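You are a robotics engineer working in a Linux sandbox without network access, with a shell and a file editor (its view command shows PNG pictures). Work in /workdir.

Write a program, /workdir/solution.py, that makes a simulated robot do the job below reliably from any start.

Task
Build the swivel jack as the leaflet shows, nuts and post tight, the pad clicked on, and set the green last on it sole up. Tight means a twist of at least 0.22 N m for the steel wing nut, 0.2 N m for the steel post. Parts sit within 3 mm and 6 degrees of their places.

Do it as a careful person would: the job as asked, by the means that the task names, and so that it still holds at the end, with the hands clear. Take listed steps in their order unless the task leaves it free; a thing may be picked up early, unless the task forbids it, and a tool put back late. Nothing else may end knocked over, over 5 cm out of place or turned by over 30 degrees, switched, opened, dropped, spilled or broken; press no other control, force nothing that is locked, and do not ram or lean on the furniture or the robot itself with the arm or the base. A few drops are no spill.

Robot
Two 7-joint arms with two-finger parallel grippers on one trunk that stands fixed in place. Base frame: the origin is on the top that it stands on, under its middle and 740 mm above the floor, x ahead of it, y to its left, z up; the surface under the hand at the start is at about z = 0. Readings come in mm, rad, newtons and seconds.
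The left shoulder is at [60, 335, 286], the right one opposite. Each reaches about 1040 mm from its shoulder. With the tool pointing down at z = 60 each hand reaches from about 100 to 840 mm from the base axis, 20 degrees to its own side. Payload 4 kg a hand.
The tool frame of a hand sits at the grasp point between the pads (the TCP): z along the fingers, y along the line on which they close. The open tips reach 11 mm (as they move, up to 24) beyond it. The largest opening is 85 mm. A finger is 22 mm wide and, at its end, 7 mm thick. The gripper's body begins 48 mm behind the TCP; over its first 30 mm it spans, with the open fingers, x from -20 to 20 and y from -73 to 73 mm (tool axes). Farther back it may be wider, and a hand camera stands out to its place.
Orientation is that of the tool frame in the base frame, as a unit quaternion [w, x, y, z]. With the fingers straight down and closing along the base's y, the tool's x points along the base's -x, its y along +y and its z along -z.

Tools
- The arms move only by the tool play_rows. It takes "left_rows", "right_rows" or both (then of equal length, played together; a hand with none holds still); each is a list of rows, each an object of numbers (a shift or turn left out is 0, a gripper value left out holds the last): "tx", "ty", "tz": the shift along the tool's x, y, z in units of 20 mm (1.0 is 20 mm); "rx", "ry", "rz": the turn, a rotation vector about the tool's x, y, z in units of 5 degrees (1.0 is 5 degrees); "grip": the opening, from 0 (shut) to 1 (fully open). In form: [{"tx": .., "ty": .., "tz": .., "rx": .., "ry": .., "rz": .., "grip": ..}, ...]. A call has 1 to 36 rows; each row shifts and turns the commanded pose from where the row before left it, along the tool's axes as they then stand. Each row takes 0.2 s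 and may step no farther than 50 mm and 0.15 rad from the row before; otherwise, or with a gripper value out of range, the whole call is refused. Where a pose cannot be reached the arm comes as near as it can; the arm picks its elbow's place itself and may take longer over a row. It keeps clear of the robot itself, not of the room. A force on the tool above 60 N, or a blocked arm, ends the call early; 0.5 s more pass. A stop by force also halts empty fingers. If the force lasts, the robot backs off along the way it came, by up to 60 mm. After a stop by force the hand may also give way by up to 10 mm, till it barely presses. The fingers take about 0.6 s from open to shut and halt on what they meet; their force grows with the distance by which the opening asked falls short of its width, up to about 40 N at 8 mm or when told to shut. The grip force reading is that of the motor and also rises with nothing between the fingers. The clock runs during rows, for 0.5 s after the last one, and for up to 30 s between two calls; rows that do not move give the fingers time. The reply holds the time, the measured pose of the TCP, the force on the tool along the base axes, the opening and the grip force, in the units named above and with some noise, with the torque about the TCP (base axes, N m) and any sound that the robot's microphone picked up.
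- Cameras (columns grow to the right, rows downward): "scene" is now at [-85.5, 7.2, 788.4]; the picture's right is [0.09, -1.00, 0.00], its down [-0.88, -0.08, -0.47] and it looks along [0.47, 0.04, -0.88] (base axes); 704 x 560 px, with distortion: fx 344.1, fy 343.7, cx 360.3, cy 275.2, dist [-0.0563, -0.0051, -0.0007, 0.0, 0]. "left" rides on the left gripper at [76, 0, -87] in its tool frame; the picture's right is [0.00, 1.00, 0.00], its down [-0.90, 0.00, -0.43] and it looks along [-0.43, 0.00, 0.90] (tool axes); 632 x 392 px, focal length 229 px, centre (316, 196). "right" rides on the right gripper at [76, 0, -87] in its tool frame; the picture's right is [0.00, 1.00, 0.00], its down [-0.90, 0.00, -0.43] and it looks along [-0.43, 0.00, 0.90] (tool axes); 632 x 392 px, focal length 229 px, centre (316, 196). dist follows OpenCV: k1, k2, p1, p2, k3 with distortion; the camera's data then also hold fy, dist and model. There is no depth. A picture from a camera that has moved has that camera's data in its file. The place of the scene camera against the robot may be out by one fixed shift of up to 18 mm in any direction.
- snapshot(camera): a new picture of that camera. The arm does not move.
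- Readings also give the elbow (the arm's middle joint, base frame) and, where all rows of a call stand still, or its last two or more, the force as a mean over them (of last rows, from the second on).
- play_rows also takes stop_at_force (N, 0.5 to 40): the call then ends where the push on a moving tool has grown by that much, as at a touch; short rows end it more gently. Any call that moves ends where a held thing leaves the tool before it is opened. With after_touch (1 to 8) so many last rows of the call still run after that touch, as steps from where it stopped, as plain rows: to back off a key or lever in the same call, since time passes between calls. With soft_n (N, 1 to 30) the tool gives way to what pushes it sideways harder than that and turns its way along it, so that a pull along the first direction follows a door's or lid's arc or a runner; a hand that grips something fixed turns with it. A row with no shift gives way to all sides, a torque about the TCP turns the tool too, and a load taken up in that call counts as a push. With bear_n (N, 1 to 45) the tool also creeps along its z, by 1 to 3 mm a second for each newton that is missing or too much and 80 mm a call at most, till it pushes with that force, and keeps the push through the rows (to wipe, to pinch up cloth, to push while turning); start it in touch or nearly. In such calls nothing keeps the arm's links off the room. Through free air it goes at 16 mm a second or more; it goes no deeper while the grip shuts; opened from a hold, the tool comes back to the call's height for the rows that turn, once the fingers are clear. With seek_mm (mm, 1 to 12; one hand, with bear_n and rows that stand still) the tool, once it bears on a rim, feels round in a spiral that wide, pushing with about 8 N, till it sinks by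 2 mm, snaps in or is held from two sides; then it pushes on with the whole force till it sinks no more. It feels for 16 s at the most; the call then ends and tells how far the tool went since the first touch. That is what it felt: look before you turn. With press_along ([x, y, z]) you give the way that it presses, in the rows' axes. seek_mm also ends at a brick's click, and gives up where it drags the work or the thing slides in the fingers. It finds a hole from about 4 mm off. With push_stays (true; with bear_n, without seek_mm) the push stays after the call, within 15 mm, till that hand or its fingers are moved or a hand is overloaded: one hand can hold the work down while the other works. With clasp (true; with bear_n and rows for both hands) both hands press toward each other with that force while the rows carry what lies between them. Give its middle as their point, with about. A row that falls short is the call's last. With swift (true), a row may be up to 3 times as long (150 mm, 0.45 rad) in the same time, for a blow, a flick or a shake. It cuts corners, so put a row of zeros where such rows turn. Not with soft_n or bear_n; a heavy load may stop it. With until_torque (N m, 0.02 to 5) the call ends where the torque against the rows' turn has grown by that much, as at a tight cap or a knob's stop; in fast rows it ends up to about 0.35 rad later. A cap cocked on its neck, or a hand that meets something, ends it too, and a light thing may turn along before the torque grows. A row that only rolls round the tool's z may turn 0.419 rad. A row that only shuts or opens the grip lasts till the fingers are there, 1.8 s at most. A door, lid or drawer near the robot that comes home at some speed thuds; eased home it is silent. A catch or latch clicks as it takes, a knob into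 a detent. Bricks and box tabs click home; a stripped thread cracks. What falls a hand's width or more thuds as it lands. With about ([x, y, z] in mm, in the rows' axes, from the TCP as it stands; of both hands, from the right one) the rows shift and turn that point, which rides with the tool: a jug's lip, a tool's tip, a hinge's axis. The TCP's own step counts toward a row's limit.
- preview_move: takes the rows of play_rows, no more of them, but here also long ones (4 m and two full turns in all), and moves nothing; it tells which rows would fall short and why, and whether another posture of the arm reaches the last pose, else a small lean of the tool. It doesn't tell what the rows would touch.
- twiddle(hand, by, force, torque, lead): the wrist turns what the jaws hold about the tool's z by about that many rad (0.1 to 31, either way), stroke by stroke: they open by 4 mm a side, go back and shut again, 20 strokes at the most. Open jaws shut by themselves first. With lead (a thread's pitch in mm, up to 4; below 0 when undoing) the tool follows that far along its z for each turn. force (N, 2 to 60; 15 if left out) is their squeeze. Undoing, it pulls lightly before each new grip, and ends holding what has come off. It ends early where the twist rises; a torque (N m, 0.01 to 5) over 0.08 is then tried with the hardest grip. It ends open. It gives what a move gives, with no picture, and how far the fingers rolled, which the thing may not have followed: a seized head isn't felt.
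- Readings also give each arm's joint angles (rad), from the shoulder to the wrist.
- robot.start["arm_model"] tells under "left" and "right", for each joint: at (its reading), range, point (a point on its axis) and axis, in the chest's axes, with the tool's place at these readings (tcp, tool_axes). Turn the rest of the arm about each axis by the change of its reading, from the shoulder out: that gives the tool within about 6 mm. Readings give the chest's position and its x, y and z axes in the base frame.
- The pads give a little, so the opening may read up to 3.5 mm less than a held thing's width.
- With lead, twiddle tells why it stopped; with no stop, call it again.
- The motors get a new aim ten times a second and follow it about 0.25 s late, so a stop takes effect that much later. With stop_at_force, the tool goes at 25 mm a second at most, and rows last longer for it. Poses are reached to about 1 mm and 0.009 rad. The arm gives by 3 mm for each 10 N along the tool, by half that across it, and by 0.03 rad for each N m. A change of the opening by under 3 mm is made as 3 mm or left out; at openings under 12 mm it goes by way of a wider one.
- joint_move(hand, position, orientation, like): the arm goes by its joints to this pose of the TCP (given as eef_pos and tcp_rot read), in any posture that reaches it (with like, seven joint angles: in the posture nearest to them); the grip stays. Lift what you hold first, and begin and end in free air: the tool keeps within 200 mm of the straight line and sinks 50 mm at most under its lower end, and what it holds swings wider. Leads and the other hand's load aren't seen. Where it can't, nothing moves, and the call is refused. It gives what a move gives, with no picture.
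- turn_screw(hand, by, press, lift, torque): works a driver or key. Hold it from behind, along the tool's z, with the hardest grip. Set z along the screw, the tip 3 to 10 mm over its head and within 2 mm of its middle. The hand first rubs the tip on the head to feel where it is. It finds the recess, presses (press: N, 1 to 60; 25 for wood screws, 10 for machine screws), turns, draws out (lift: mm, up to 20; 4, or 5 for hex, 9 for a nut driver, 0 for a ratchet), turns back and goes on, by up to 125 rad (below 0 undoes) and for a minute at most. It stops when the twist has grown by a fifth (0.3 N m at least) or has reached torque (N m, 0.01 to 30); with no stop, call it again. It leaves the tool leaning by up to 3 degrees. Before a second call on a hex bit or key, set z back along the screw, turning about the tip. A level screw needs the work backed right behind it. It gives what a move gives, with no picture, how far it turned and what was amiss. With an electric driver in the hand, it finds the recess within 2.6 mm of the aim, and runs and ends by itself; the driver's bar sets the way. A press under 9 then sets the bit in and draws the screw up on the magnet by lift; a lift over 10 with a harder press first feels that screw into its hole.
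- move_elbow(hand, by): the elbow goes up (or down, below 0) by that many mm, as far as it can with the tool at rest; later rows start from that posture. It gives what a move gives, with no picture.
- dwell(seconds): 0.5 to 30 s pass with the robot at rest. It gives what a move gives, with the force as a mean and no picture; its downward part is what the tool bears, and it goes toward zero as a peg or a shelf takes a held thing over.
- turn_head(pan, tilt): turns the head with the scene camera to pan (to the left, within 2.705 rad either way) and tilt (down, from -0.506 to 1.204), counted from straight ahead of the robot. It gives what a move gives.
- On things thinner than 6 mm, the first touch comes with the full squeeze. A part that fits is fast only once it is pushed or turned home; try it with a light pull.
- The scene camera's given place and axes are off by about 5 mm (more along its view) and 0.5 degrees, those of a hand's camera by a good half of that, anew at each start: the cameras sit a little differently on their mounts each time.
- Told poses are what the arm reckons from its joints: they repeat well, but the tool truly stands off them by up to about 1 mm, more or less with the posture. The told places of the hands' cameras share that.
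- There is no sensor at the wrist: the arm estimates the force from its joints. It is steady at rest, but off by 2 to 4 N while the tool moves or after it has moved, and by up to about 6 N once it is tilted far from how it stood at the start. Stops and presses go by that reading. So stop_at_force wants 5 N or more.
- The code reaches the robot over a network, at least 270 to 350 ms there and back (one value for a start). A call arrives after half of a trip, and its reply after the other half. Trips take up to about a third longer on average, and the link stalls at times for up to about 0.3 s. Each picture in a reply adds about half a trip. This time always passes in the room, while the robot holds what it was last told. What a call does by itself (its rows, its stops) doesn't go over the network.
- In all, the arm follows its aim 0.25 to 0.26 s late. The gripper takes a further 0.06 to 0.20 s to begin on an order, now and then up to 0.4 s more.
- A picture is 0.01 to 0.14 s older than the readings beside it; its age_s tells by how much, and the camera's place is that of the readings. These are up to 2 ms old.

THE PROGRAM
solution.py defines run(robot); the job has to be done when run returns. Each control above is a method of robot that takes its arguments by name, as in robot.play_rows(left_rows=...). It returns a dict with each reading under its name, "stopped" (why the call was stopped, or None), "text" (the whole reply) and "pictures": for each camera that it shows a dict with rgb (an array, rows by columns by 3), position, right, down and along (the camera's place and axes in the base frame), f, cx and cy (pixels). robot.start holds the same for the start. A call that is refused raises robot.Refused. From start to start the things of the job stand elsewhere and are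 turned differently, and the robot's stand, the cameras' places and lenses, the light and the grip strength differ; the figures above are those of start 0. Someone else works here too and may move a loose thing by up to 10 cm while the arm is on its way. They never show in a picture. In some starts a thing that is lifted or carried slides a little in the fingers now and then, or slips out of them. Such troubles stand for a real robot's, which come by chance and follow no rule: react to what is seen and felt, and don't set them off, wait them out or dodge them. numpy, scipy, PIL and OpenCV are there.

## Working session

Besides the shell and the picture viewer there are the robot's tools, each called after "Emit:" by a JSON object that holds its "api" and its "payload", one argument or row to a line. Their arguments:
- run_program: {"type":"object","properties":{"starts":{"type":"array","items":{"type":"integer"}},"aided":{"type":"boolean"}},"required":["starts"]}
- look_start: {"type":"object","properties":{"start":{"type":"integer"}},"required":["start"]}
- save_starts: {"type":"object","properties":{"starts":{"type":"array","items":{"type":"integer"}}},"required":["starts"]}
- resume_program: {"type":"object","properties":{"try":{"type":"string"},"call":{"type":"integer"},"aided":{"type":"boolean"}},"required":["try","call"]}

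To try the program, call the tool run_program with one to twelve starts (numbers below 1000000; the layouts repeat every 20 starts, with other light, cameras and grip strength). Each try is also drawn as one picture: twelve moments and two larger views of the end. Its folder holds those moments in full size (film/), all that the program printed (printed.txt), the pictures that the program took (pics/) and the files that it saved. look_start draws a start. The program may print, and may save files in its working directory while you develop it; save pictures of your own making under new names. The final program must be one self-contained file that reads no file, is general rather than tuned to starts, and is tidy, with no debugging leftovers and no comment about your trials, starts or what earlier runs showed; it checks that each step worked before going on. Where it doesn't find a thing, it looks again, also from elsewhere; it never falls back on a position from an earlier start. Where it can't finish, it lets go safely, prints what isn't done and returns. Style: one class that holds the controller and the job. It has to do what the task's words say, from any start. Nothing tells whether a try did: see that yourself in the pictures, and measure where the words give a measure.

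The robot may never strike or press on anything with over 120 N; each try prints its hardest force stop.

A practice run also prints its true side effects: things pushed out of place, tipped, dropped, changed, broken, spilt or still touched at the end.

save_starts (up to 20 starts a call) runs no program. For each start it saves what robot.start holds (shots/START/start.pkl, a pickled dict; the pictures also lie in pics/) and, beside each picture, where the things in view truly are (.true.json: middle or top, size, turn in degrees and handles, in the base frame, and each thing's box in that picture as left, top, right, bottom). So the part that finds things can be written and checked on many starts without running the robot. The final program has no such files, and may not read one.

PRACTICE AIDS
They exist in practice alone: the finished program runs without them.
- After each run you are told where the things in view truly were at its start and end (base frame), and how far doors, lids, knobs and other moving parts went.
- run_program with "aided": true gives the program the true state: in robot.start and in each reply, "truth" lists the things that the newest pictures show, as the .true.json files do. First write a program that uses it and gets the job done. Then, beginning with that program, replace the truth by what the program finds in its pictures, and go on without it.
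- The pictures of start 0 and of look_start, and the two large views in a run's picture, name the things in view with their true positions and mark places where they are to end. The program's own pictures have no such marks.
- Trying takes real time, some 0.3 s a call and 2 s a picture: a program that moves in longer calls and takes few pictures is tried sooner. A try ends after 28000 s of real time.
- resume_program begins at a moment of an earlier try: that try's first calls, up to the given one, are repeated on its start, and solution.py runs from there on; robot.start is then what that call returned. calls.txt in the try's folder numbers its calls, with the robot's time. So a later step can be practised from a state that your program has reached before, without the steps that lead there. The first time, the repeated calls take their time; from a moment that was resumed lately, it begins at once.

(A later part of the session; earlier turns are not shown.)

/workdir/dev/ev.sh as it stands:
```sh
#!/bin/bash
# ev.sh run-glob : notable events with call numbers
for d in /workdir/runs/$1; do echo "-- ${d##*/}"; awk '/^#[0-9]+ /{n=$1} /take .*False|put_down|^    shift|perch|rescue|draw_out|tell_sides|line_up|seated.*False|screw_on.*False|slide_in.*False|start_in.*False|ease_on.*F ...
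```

```bash
cd /workdir && dev/ev.sh '043_*' | cut -c1-1800
```

```text
-- 043_start160
#56 take_stock ; #206TRUE [('black collar', [-19.0, 29.0, 14.0], 0)]; #207TRUE []; #208TRUE [('toe saddle', [-19.0, -37.0, 21.0], 0)]; #402 take_stock ; #554 take_stock ; #617 draw_out <collar s0.26> ; #617 shift <collar s0.26> ; #698 take_stock ; #735 draw_out <collar s0.26> ; #735 shift <collar s0.26> ; #891 take_stock ; #934 draw_out <collar s0.27> ; #934 shift <collar s0.27> ; #1022 draw_out <collar s0.28> ; #1022 shift <collar s0.28> ; #1079 take_stock ; #1197 draw_out <collar s0.11> ; #1197 shift <collar s0.11> ; #1281 draw_out <saddle s0.25> ; #1281 shift <saddle s0.25> ; #1312 draw_out <pad s0.18> ; #1312 shift <pad s0.18> ; #1367 take_stock ; #1373 draw_out <pad s0.26> ; #1373 shift <pad s0.26> ; #1385 draw_out <pad s0.19> ; #1385 shift <pad s0.19> ; #1435 take_stock ; #1447 draw_out <pad s0.27> ; #1447 shift <pad s0.27> ; #1500 take_stock ; #1508 draw_out <pad s0.27> ; #1508 shift <pad s0.27> ; #1531 draw_out <pad s0.26> ; #1531 shift <pad s0.26> ; #1572 take_stock ; #1581 draw_out <pad s0.35> ; #1581 shift <pad s0.35> ; #1634 take_stock ; #1642 draw_out <pad s0.27> ; #1642 shift <pad s0.27> ; #1642 raise RuntimeError(f"the {name} could not be picked up"); #1642RuntimeError: the pad could not be picked up; 
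-- 043_start161
#47 take_stock ; #191TRUE [('black collar', [-19.0, -30.0, 14.0], 0)]; #192TRUE []; #193TRUE [('toe saddle', [-18.0, 36.0, 21.0], 0)]; #332 draw_out <collar s0.09> ; #332 shift <collar s0.09> ; #466 shift <collar s0.12> ; #571 draw_out <collar s0.16> ; #571 shift <collar s0.16> ; #615 take_stock ; #626REFUSED joint_move it found no way there; nothing moved; #634REFUSED joint_move it found no way there; nothing moved; #640REFUSED joint_move it found no way there; nothing moved; #646REFUSED joint_move it found no way there; nothing moved; #649REFUSED joint_move it found no way there; nothing moved; #654REFUSED joint_move it found no way there; nothing moved; #658REFUSED joint_move it found no way there; nothing moved; #663REFUSED joint_move it found no way there; nothing moved; #667REFUSED joint_move it found no way there; nothing moved; #673REFUSED joint_move it found no way there; nothing moved; #676REFUSED joint_move it found no way there; nothing moved; #681REFUSED joint_move it found no way there; nothing moved; #684REFUSED joint_move it found no way there; nothing moved; #689REFUSED joint_move it found no way there; nothing moved; #692REFUSED joint_move it found no way there; nothing moved; #697REFUSED joint_move it found no way there; nothing moved; #701REFUSED joint_move it found no way there; nothing moved; #707REFUSED joint_move it found no way there; nothing moved; #710REFUSED joint_move it found no way there; nothing moved; #715REFUSED joint_move it found no way there; nothing moved; #718REFUSED joint_move it found no way there; nothing moved; #723REFUSED joint_move it found no way there; nothing moved; #726REFUSED joint_move it found no way there; nothing moved; #731REFUSED joint_move it found no way there; nothing moved; #735REFUSED joint_move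 it found no wa
-- 043_start163
#49 take_stock ; #222TRUE [('black collar', [-17.0, -30.0, 14.0], 0)]; #223TRUE []; #224TRUE [('toe saddle', [-17.0, 36.0, 21.0], 0)]; #262 draw_out <collar s0.28> ; #262 shift <collar s0.28> ; #366 draw_out <saddle s0.35> ; #366 shift <saddle s0.35> ; #397 draw_out <pad s0.29> ; #397 shift <pad s0.29> ; #450 take_stock ; #459 draw_out <pad s0.29> ; #459 shift <pad s0.29> ; #476 draw_out <pad s0.28> ; #476 shift <pad s0.28> ; #523 take_stock ; #540 draw_out <pad s0.28> ; #540 shift <pad s0.28> ; #595 take_stock ; #603 draw_out <pad s0.32> ; #603 shift <pad s0.32> ; #619 draw_out <pad s0.28> ; #619 shift <pad s0.28> ; #666 take_stock ; #679 draw_out <pad s0.29> ; #679 shift <pad s0.29> ; #732 take_stock ; #744 draw_out <pad s0.27> ; #744 shift <pad s0.27> ; #744 raise RuntimeError(f"the {name} could not be picked up"); #744RuntimeError: the pad could not be picked up; 
-- 043_start164
#47 take_stock ; #255TRUE [('black collar', [-20.0, 32.0, 14.0], 0)]; #256TRUE []; #257TRUE [('toe saddle', [-20.0, -36.0, 21.0], 0)]; #409 draw_out <collar s0.30> ; #409 shift <collar s0.30> ; #519 draw_out <saddle s0.35> ; #519 shift <saddle s0.35> ; #557 draw_out <pad s0.30> ; #557 shift <pad s0.30> ; #624 take_stock ; #630 draw_out <pad s0.30> ; #630 shift <pad s0.30> ; #648 draw_out <pad s0.30> ; #648 shift <pad s0.30> ; #692 take_stock ; #704 draw_out <pad s0.29> ; #704 shift <pad s0.29> ; #757 take_stock ; #764 draw_out <pad s0.32> ; #764 shift <pad s0.32> ; #782 draw_out <pad s0.28> ; #782 shift <pad s0.28> ; #826 take_stock ; #840 draw_out <pad s0.30> ; #840 shift <pad s0.30> ; #900 take_stock ; #907 draw_out <pad s0.29> ; #907 shift <pad s0.29> ; #907 raise RuntimeError(f"the {name} could not be picked up"); #907RuntimeError: the pad could not be picked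 up; 
```

```bash
cd /workdir && cat src/h_job.py
```

```text
    def survey(self):
        """Finds the bed, calibrates both hand cameras on it and notes where the parts lie."""
        T = self.find_bed(self.view_of("scene", self.robot.start["pictures"]["scene"]))
        for hand, y in product(HANDS, (100, 300, -100)):
            if T is None:
                self.make_way(hand)
                view = self.look_at(hand, (300, y, 20), distance=380)
                T = self.find_bed(view) if view else None
        if T is None:
            raise RuntimeError("the bed plate was not found")
        self.set_out(T)
        views = []
        for hand in ("right", "left"):
            seen = self.look_around(hand)
            if len(seen) < 3:
                raise RuntimeError(f"the {hand} hand does not get over the bed plate")
            starts = [T] + [place for place in map(self.find_bed, seen[-3:]) if place is not None]
            starts.append(part_way(starts[-1], starts[min(1, len(starts) - 1)], 0.5))
            T = max((calibrate(BED, start, seen) for start in starts), key=lambda fitted: fitted.support).T
            self.mount[hand] = calibrate(BED, T, seen).mount
            if edge_support(BED, T, seen) < 0.25:
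                raise RuntimeError(f"the {hand} camera does not see the bed plate clearly")
            self.set_out(T)
            views += seen
        self.take_stock(views)

    def look_around(self, hand, aside=0):
        """Views of this hand's half of the bench, the last three of them from over the bed."""
        side, nearest = (1, -130) if hand == "right" else (-1, -30)
        lookouts = [(260, 150, 0, 300), (380, 110, -70, 300), (340, nearest + 50, -55, 300), (260, nearest, 0, 300),
                    (20, 0, 85, 250), (0, 20 - 70 * side, 0, 280), (0, 0, -85, 250)]
        self.make_way(hand)
        views = [self.look_at(hand, apply(self.bed.T, (side * (x + aside), y, 0)),
                              [180 + side * yaw + turn for turn in (0, -25, 25)], distance)
                 for x, y, yaw, distance in lookouts]
        return [view for view in views if view]

    def take_stock(self, views):
        """Sorts out afresh which loose part is which, and makes sure of the tall ones that a hand could run into."""
        self.things = self.built()
        for view in views:
            mark_plates(view, self.things)
        self.spot(self.missing(), views)
        for name in ("last", "swivel arm", "sleeve", "spindle foot"):
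            if name in self.missing():
                self.search(name)

    def known(self, name):
        found = [thing for thing in self.things if thing.name == name and not thing.built]
        return max(found, key=lambda thing: thing.score, default=None)

    def search(self, name):
        """Looks for such a part where one was lost, then all over, and closely at whatever is a little like it."""
        def all_round(points):
            return list(product(points, (FROM_ABOVE, FROM_BEFORE, FROM_BEHIND)))

        views, hints, jack = [], self.lost[name][:2], apply(self.bed.T, (30, 0, 10))
        grid = [apply(self.bed.T, (x, y, 0)) for x in (300, 100, -120, -330, 480, -500) for y in (170, 20, -140)]
        if hints:
            grid.sort(key=lambda spot: np.linalg.norm(spot - hints[0]))
        spots = all_round([*hints, jack, jack]) + [(spot, FROM_ABOVE) for spot in grid]
        while spots and not self.known(name):
            spot, leans = spots.pop(0)
            hand, yaws = "left" if spot[1] > 150 else "right", np.roll([225, 135, 180], -len(views) - len(views) // 3)
            self.make_way(hand)
            view = self.look_at(hand, spot, [*yaws, 265, 95], 230 + KINDS[name].radius, leans)
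            if view:
                mark_plates(view, self.built())
                views.append(view)
                self.spot(self.missing(), views[-3:])
                for score, _, T in self.candidates([name], [view], self.obstacles())[:1]:
                    at, view.promise = apply(T, KINDS[name].middle), score
                    if score > KINDS[name].least / 2 and all(np.linalg.norm(at - hint) > 70 for hint in hints):
                        hints.append(at)
                        spots = all_round([at]) + spots
        return views

    def loose(self, name):
        """A loose part of that name. If none is seen clearly, whatever is most like it is laid on the open board."""
        for _ in range(4):
            views = self.search(name)
            if self.known(name):
                return self.known(name)
            for chosen in (views[:9], sorted(views, key=lambda view: view.promise)[-1:]):
                if self.lost[name] and not self.known(name):
                    self.spot([name], chosen, 0.3)
            doubtful = self.known(name)
            if doubtful is None:
                break
            self.shift(doubtful)
            self.forget(doubtful)
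        raise RuntimeError(f"the {name} was not found")

    def knows(self, thing):
        return any(thing is other for other in self.things)

    def forget(self, thing):
        """Strikes the thing off the known ones, and notes where to begin the search for it."""
        self.things = [other for other in self.things if other is not thing]
        at = np.r_[apply(thing.T, thing.shape.middle)[:2], 15]
        self.lost[thing.name] = [at, *(spot for spot in self.lost[thing.name] if np.linalg.norm(spot - at) > 70)]

    def confirm(self, thing, view):
        """Measures a loose thing again with a new view. False if it is no longer there."""
        shape, others, views = thing.shape, self.obstacles(thing), [view, *thing.views[:2]]
        T = fit(shape, thing.T, [view], (3, 3, 0.5, 1, 1, 5), (6, 4, 3, 2), others)
        score, T = self.measure(shape, T, views, others)
        if score < 0.3:
            score, T = self.measure(shape, T, views, others, True)
        fresh = self.likeness(shape, T, [view], others)
        if fresh < 0.35 and shape.radius < 40:  # it may have rolled since the earlier views
            pixel = project(view, apply(T, shape.body))[0]
            for start in self.guesses(shape, view, evidence_of(view, shape.colour, others), pixel):
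                rival, place = self.measure(shape, start, [view], others)
                if rival > max(1.35 * fresh, shape.least):
                    score, fresh, T, views = rival, rival / 1.35, place, [view]
        outlined = edge_support(shape, T, [view], others) > 0.27 and shows_colour(shape, T, view)
        if fresh < 0.7 * shape.least and not outlined:
            return False
        thing.T, thing.score, thing.views = T, max(score, 0.01), views
        return True

    def review(self, view, target):
        """Checks the target and the loose things around it in a new view, and finds again those that have moved.

        A bystander that is neither confirmed nor found elsewhere stays an obstacle, with a score of 0.
        """
        mark_plates(view, self.built())
        around = [thing for thing in self.things if not thing.built and thing.hand is None and thing is not target
                  and gap(thing.T, target.T)[0] < 110 + thing.shape.radius
                  and unhidden(view, apply(thing.T, thing.shape.skin[::7]), self.obstacles(thing)).mean() > 0.8]
        for thing in around:
            if not self.confirm(thing, view):
                thing.score = 0.0
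        if not self.confirm(target, view):
            self.forget(target)
        self.spot(self.missing(), [view])

    def tell_sides(self, hand, thing, view):
        """Turns the thing's pose round if its holes show that it lies the other way."""
        shape, T = thing.shape, thing.T
        middle, yaw = apply(T, shape.middle), heading(T[:3, 2])
        if not shape.period and abs(T[2, 2]) < 0.5:
            start = self.aimed[hand]
            view = self.look_at(hand, middle, [yaw + turn for turn in (0, 180, 30, -30, 150, 210)], 170, (25, -55))
            self.travel(hand, start)
        if view:
            twin = self.settled(shape, twisted(T, 0, T[:3, :3] @ shape.twin, middle))
            fits = [[fit(shape, S @ pose((0, y, 0)), [view], (2, 2, 0.5, 1, 1, 3), (4, 3, 2)) for y in (0, -4, 4)]
                    for S in (T, twin)]
            own, other = (max(edge_support(shape, S, [view], (), True) for S in poses) for poses in fits)
            thing.T = twin if other > 1.2 * own else T

    # ------------------------------------------------------------ choosing a grip

    def aliases(self, thing):
        """The poses that describe the thing for a grip: a round one with its x downhill, a lying nut on both wings."""
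        shape, poses = thing.shape, [thing.T]
        if shape.reversible:
            poses.append(thing.T @ pose(2 * shape.middle * UP, UPSIDE_DOWN))
            poses = [T for T in poses if T[2, 2] > -0.3]
        if not shape.period and tilt_of(poses[0]) > 175:
            return [poses[0] @ spin(yaw) for yaw in range(0, 360, 30)]
        if not shape.period:
            return [T @ spin(heading(-T[2, :3]) if tilt_of(T) > 1 else -heading(T[:3, 0])) for T in poses]
        if thing.name == "wing nut" and tilt_of(thing.T) > 60:
            T, rim = thing.T, pose((0, -8.2, 9.8))
            T = shifted(T, 8 * T[2, 0] * T[:3, 0] * (1, 1, 0)) @ spin(heading(T[2, :3]) - 90)
            return [T @ rim @ pose(turn=(max(0, 119 - tilt_of(T)), 0, 0)) @ inverse(rim)]
        return poses

    def grips(self, thing, place):
        """Ways to hold the thing clear of its floor and its seat, as (cost, its pose, the tool in its frame, width)."""
        shape, seat = thing.shape, place.seats()[0]
        bottom = apply(seat, shape.corners)[:, 2].min() - place.drop
        holds = [(hold, bottom + 2) for hold in shape.holds]
        holds += [(hold, bottom - 4) for hold in shape.edge_holds if place.fix == self.set_down]
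        for T, (hold, under) in product(self.aliases(thing), holds):
            line, later, tip = T @ hold.frame, seat @ hold.frame, finger_tip(hold.width)
            lying, thin = 60 < tilt_of(line) < 150, hold.length < 5
            tips = box((-11, 11), np.outer((-1, 1), (hold.width / 2, hold.width / 2 + 15)).ravel(), (tip,))
            for yaw, lean, offset in product(range(0, 360, hold.step), LEANS, (0, 6, -6) if thin else (0, 5, -5)):
                grip = pointing_down(yaw, lean) @ pose((offset, 0, (15 if lying else hold.depth) - tip))
                slant, seat_slant = slant_of(line @ grip), slant_of(later @ grip)
                if slant > (hold.slant if lying else 57) or seat_slant > place.slant or offset and (lying or not lean):
                    continue
                if lying:  # the fingers' lowest corner goes under the middle of the line
                    corner = apply(grip, tips[apply(line @ grip, tips)[:, 2].argmin()])
                    grip = shifted(grip, -corner[2] * min(1, slant / 30) * UP)
                for where, floor in ((later, under), (line, None)):
                    points = apply(where @ grip, tips)
                    floor = self.floor_under(points, 1) + 1 - 0.7 * thin if floor is None else floor
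                    way = unit(where[2, :3] - where[2, :3] @ grip[:3, 1] * grip[:3, 1])
                    grip = shifted(grip, way * max(0, *floor - points[:, 2]) / max(0.3, where[2, :3] @ way))
                along = apply(inverse(grip), np.outer(np.linspace(-0.5, 0.5, 21), hold.length * UP))
                held = ((np.abs(along[:, 0]) < 10) & (along[:, 2] < tip)).mean() * hold.length
                if held > 2.2:
                    cost = (seat_slant / 30) ** 2 + (slant / 40) ** 2 + 5 / held + abs(offset) / 25
                    cost += 3 * thin / max(0.5, tip - along[10, 2])
                    cost += 6 * abs((line @ grip)[2, 1]) * lying + 2 * (hold is not shape.holds[0])
                    yield cost, T, hold.frame @ grip, hold.width

    def shun(self, hand, T):
        self.shunned.append((hand, T))

    def wariness(self, hand, T):
        """A cost for poses like those at which this hand has failed before, or with the wrist where it was then."""
        return sum(1.2 * (np.array(gap(T, failed)) < (25, 20)).all()
                   + 0.7 * (np.linalg.norm(wrist_of(T) - wrist_of(failed)) < 40)
                   for other, failed in self.shunned if other == hand)

    def fits_at(self, hand, T, opening, others, rises=(0, 12, 30, 55)):
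        """Whether the open hand comes down to T without touching anything."""
        return all(clearance(hand_shape(opening), drawn_up(T, rise), others, 3) > 0.6 for rise in rises)

    def landing(self, hand, thing, place, grip, width, start):
        """The best of the place's seats for this grip, as (cost, the thing's pose there), or None."""
        options, others = [], self.obstacles(thing)
        for seat, yaw in product(place.seats(), range(0, 360, place.keyed or 15)):
            seat = pose(seat[:3, 3], (spin(yaw) @ seat)[:3, :3])
            T = shifted(seat @ grip, place.drop * UP)
            cost = strain_at(hand, T, shifted(T, (place.entry + 40) * UP), *rolled(T, place.sweep, 120))
            cost += abs(winding(hand, T) - place.sweep / 2) / 30 if place.sweep else overwound(hand, T)
            cost += abs(unwound(hand, start, T)) / 200
            options += [(cost + self.wariness(hand, T), seat, T)] * int(cost < 5)
        for cost, seat, T in sorted(options, key=lambda option: option[0]):
            if self.fits_at(hand, T, width + 7, others) and clearance(
                    thing.shape, shifted(seat, (place.entry + 2) * UP), others, 3) > -1 and all(
                    clearance(hand_shape(width), shifted(S, 30 * UP), self.fixtures[:1], 30) > 18
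                    for S in (T, *rolled(T, place.sweep, 45))):
                return cost, seat
        return None

    def plans(self, thing, place):
        """Grips with which one hand can both take the thing and put it in its place, the best first."""
        options, others, landings, ready = [], self.obstacles(thing), {}, []
        for (cost, T, grip, width), hand in product(self.grips(thing, place), HANDS):
            at = T @ grip
            cost += abs(unwound(hand, self.tool(hand), at)) / 200 + gap(self.tool(hand), at)[0] / 500
            options.append((cost + overwound(hand, at), hand, T, grip, width))
        for cost, hand, T, grip, width in sorted(options, key=lambda option: option[0]):
            while ready and ready[0].cost < cost + 0.3:
                yield ready.pop(0)
            at = T @ grip
            cost += strain_at(hand, at, shifted(at, 60 * UP)) + self.wariness(hand, at)
            key = hand, *(grip if place.keyed else grip[2]).round(2).ravel()
            if cost == np.inf or landings.get(key, True) is None:
                continue
            spare = next((spare for spare in (18, 11, 6) if self.fits_at(
                hand, at, min(width + spare, FULLY_OPEN), [*others, (thing.shape, T)])), None)
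            if spare is not None and self.fits_at(hand, at, width + 2, others, (0.8,)):
                landings[key] = self.landing(hand, thing, place, grip, width, at)
                if landings[key] is not None:
                    ready.append(Record(cost=cost + landings[key][0] + (18 - spare) / 10, hand=hand, at=at, grip=grip,
                                        width=width, opening=width + spare, seat=landings[key][1]))
                    ready.sort(key=lambda plan: plan.cost)
        yield from ready

    # ------------------------------------------------------------ picking up and putting in

    def hover(self, hand, T, least):
        """T raised by at least that much, and until the hand is well clear of everything."""
        poses = [shifted(T, rise * UP) for rise in least + np.arange(0, 121, 10)]
        return max(poses, key=lambda T: min(12, round(self.room(hand, T, 13) / 2) * 2))

    def rehearsed(self, plan, place):
        """Whether the arm, as it now stands, can go on to the grip and from there to the seat."""
        goal = plan.seat @ plan.grip
        over = shifted(goal, (place.entry + 40) * UP)
        return self.in_reach(plan.hand, [self.aimed[plan.hand], plan.at, *course(
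            plan.hand, self.aimed[plan.hand], over, over[2, 3], pace=(90, 30)), goal, *rolled(goal, place.sweep, 60)])

    def approach(self, thing, place):
        """Brings a hand over the thing and measures it from there. Returns the plan, or None if there is none."""
        from_above = False
        for _ in range(8):
            plan = next(self.plans(thing, place), None)
            if plan is None:
                return None
            hand, view = plan.hand, None
            self.make_way(hand)
            if slant_of(plan.at) > 25 and not from_above:
                yaw = yaw_between(pointing_down(0), upright(plan.at))
                view = self.look_at(hand, apply(thing.T, thing.shape.middle), [yaw, yaw + 40, yaw - 40], 190, (0, -15))
            elif self.travel(hand, self.hover(hand, plan.at, 65), [plan.at], FULLY_OPEN):
                view = self.look(hand)
            else:
                self.shun(hand, plan.at)
            from_above = True
            if view is not None:
                self.review(view, thing)
                if not self.knows(thing):
                    return None
                if thing.shape.twin:
                    self.tell_sides(hand, thing, view)
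                if thing.name == "wing nut" and 60 < tilt_of(thing.T) < 110:
                    if not self.press_wings(hand, thing):
                        return None
                    continue
                now = self.tool(hand)
                plan = next((plan for plan in islice(self.plans(thing, place), 6) if plan.hand == hand
                             and gap(plan.at, now)[1] < 13 and np.hypot(*(plan.at - now)[:2, 3]) < 15), None)
                if plan and self.rehearsed(plan, place):
                    plan.pinpointed = place.fine and slant_of(plan.at) < 15
                    if plan.pinpointed:
                        T, share = self.pinpoint(hand, thing.shape, thing.T, view, lambda: self.obstacles(thing))
                        plan.at = shifted(plan.at, (T - thing.T)[:3, 3] - share)
                    return plan
                if plan:
                    self.shun(hand, plan.seat @ plan.grip)
        return None
```

```bash
cd /workdir && cat src/k_build.py; dev/lq.sh 043_start163 385 400
```

```text
    def meeting_place(self):
        """In the air between the arms, with the last on its side and its sole toward the right hand."""
        seats = [pose((450, y, 300), (-90, 0, 0)) @ spin(yaw) @ pose((45, 0, -55))
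                 for y in (90, 20, 160) for yaw in (0, 180)]
        return self.place(lambda: seats, keyed=360, drop=50, slant=180)

    def hand_over(self, plan, place):
        """Passes the last to the other hand, which takes it by the sole. Returns the seat for that grip, or None."""
        giver, taker, thing = plan.hand, partner(plan.hand), self.held[plan.hand]
        if not self.travel(giver, plan.seat @ inverse(thing.in_hand)) or not self.holding(giver):
            return None
        views = [self.look(giver)]
        T = fit(thing.shape, self.tool(giver) @ thing.in_hand, views, (3, 3, 3, 3, 3, 3), (8, 6, 4, 3, 2))
        options = []
        for yaw in (0, 180):
            grip = pose((-28, 0, 14), (0, 0, yaw))
            landing = self.landing(taker, thing, place, grip, WAIST, T @ grip)
            if landing:
                options.append((landing[0] + strain_at(taker, T @ grip) + overwound(taker, T @ grip), grip, landing[1]))
        if not options:
            return None
        _, grip, seat = min(options, key=lambda option: option[0])
        if not self.travel(taker, T @ grip @ pose((0, 0, -80)), [T @ grip], FULLY_OPEN):
            return None
        T = fit(thing.shape, T, [*views, self.look(taker)], (3, 3, 3, 3, 3, 3), (8, 6, 4, 3, 2))
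        self.glide(taker, T @ grip, 5, stop_at_force=10)
        self.set_opening(taker, 0)
        if abs(self.width(taker) - WAIST) > 8:
            self.set_opening(taker, FULLY_OPEN)
            self.glide(taker, self.aimed[taker] @ pose((0, 0, -80)))
            return None
        self.held[giver] = None
        self.note_held(taker, thing, inverse(self.tool(taker)) @ T, self.look(taker))
        self.set_opening(giver, FULLY_OPEN)
        self.glide(giver, self.aimed[giver] @ pose((0, 0, -70)))
        T = fit(thing.shape, T, [self.look(giver)], (3, 3, 0.7, 1.5, 1.5, 1.5), (8, 6, 4, 3, 2), axes=T[:3, :3])
        self.note_held(taker, thing, inverse(self.tool(taker)) @ T, self.look(taker))
        self.park(giver)
        return seat

    def sight_last(self, hand, place, goal):
        """The last hides the jack from its own hand's camera, so the other hand looks at both from two sides."""
        last, pin, views = self.held[hand], place.on, []
        for yaws in ([45, 55, 65], [95, 85, 105]):
            view = self.look_at(partner(hand), apply(pin.T, (0, 0, 70)), yaws, 240, (-70, -55))
            if view and self.refit_bed(view):
                self.refit(view, pin)
                view.pin = pin.T
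                views.append(view)
            elif view:
                self.find_bed_again(partner(hand))
        self.make_way(hand)
        for view in views:
            view.T = shifted(view.T, (pin.T - view.pin)[:3, 3])
        shape, tool, sole = last.shape, self.tool(hand), self.look(hand)
        others = [*self.obstacles(), (hand_shape(WAIST).in_view, tool)]
        poses = [fit(shape, tool @ pose(turn=(0, pivot, 0)) @ last.in_hand, [*views, sole], (5, 1, 5, 1, 8, 1),
                     (10, 7, 5, 4, 3, 2, 2), others, tool[:3, :3]) for pivot in (0, 6, -6, 12, -12, 20, -20)]
        T = max(poses, key=lambda T: edge_support(shape, T, views, others))
        T = fit(shape, T, views, (2, 2, 0.3, 0.01, 0.01, 0.01), (3, 2, 2), others)
        seen = edge_support(shape, T, views, others) > 0.2
        if seen:
            last.in_hand = inverse(tool) @ T
        return seen

    def rests_on_jack(self, last, hand, T):
        """Looks whether the last has stayed as it was set. It is not touched again once it has been let go."""
        view = self.look_at(hand, apply(T, last.shape.middle), distance=300) or self.look(hand)
        last.T = fit(last.shape, T, [view], (3, 3, 1.5, 1.5, 1.5, 3), (8, 6, 4, 3, 2))
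        if max(gap(last.T, T)) > 6 or self.likeness(last.shape, last.T, [view], ()) < last.shape.least:
            raise RuntimeError("the last was not seen to sit on the jack")
        last.built, last.on_bed = True, inverse(self.bed.T) @ last.T
        return True

    def set_last(self, place):
        for _ in range(3):
            thing, plan = self.fetch("last", self.meeting_place())
            seat = self.hand_over(plan, place)
            if seat is not None and self.deliver(partner(plan.hand), seat, place):
                return thing
        raise RuntimeError("the last could not be set on the jack")

    def build(self):
        """The leaflet's steps, in its order."""
        self.survey()
        bed, screwed = self.bed, dict(slant=1, sweep=180, drop=7.5, fine=True, fix=self.screw_on)
        self.fit_part("index block", self.place_on(bed, INDEX, 0, 10, 12, keyed=180))
        foot = self.fit_part("spindle foot", self.place_on(bed, SPINDLE, 0, 10, 24, keyed=180))
        studs = [self.thread_tip(bed, SPINDLE, y, STUD_TOP) for y in (-STUD, STUD)]
        for stud in studs:
            self.fit_part("washer", self.place_on(stud, 0, 0, 20, 13, drop=6.5, fine=True, fix=self.start_in))
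        for stud in studs:
            self.fit_part("wing nut", self.place_on(stud, 0, 0, 24, 9, **screwed))
        self.fit_part("bearing ring", self.place_on(foot, 0, 0, 28, 39))
        arm = self.fit_part("swivel arm", self.place_on(foot, 0, 0, 36, 31, keyed=360, nearly=6.5, tries=4,
                                                        fix=self.ease_on, finish=self.press_hub))
        self.fit_part("collar", self.place_on(foot, 0, 0, 50, 17))
        self.fit_part("index pin", self.place_on(arm, INDEX - SPINDLE, 0, 20, 30, drop=20, fix=self.start_in,
                                                 finish=self.lock_arm))
        post = self.fit_part("post", self.place_on(self.thread_tip(foot, 0, 0, SPINDLE_TOP), 0, 0, 58, 8, **screwed))
        pin = self.fit_part("brass pin", self.place_on(post, 0, 0, 72, 14, fine=True))
        for name, z in (("sleeve", 50), ("spacer", 108), ("spacer", 118), ("saddle", 128)):
            saddle = self.fit_part(name, self.place_on(arm, ROD - SPINDLE, 0, z, 138 - z))
        self.fit_part("pad", self.place_on(saddle, 0, 0, 144, 6, fine=True, finish=self.click_on))
        sole_up = pose((-LAST_HOLE, 0, LAST_HEIGHT), (180, 0, 0))
        self.set_last(self.place_on(pin, 0, 0, 86, 28, sole_up, keyed=360, nearly=11, tries=10,
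                                    sight=self.sight_last, fix=self.ease_on, finish=self.rests_on_jack))

    def work(self):
        """Does the job as far as it can, says what is left of it, and clears the hands."""
        try:
            self.build()
            print("The jack is built and the last sits on it.")
            if not self.snapped:
                print("The pad was pressed down, but not heard to click.")
        except Exception as trouble:
            built = [thing.name for thing in self.built()]
            left = [name for name in KINDS if built.count(name) < 1 + (name in PAIRS)]
            print(f"Stopped because {trouble}. Not fitted: {', '.join(left)}.")
        for hand in HANDS:
            self.put_down(hand)
            self.park(hand)
 refit_bed [-0.2 -0.2 -0.1] yaw-0.03 sup0.56 True
 refit saddle [-0.1 -0.1 0. ] sup0.46
 seated <saddle [302.3 42.8 141.7 0. ] s0.42> right [302.7 43.1 141.8 0.1] -> True 
===== fit_part saddle done at call 385 t 786.4
#387 t800 r7 p[230.3,11.0,154.3] F[-0.3,0.2,1.0] Mz0.09 w85.2 
 spot -> None <pad [278.2 59.2 23.7 -1.2] s0.29>
#390 t816 r15 p[333.0,-640.1,289.3] F[1.1,0.1,0.6] Mz0.01 w85.2 
#391 t818 move_elbow hand=right by=18.468165607935816 p[333.0,-639.9,290.4] F[-0.1,-0.4,0.7] Mz-0.05 w85.2 
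 shun left [263.8 44.9 61.2 -54.1 131. 19.7] -> None 
#393 t825 l28 p[264.1,45.0,199.6] F[-1.6,1.2,-2.9] Mz-0.15 w0.0 
#394 t831 l29 sf=9 p[263.8,45.0,60.3] F[-1.5,1.5,-1.0] Mz-0.15 w0.0 
#395 t833 l3 bear_n=8 p[263.7,44.7,59.2] F[-2.5,2.7,10.4] Mz-0.09 w0.0 
#396 t837 l15 bear_n=8 p[241.4,22.5,48.4] F[2.3,4.6,8.6] Mz-0.07 w0.0 
#397 t839 l7 p[238.0,19.7,114.6] F[-0.7,0.7,-0.9] Mz-0.14 w0.0 
 draw_out <pad [278.2 59.2 23.7 -1.2] s0.29> -> None 
 shift <pad [278.2 59.2 23.7 -1.2] s0.29> -> None 
#399 t847 l33 p[335.7,640.0,288.3] F[1.5,1.0,-0.1] Mz0.15 w0.0 
#400 t848 move_elbow hand=left by=11.104895481949058 p[335.5,639.4,288.6] F[0.8,0.5,-0.3] Mz0.07 w0.0 
```

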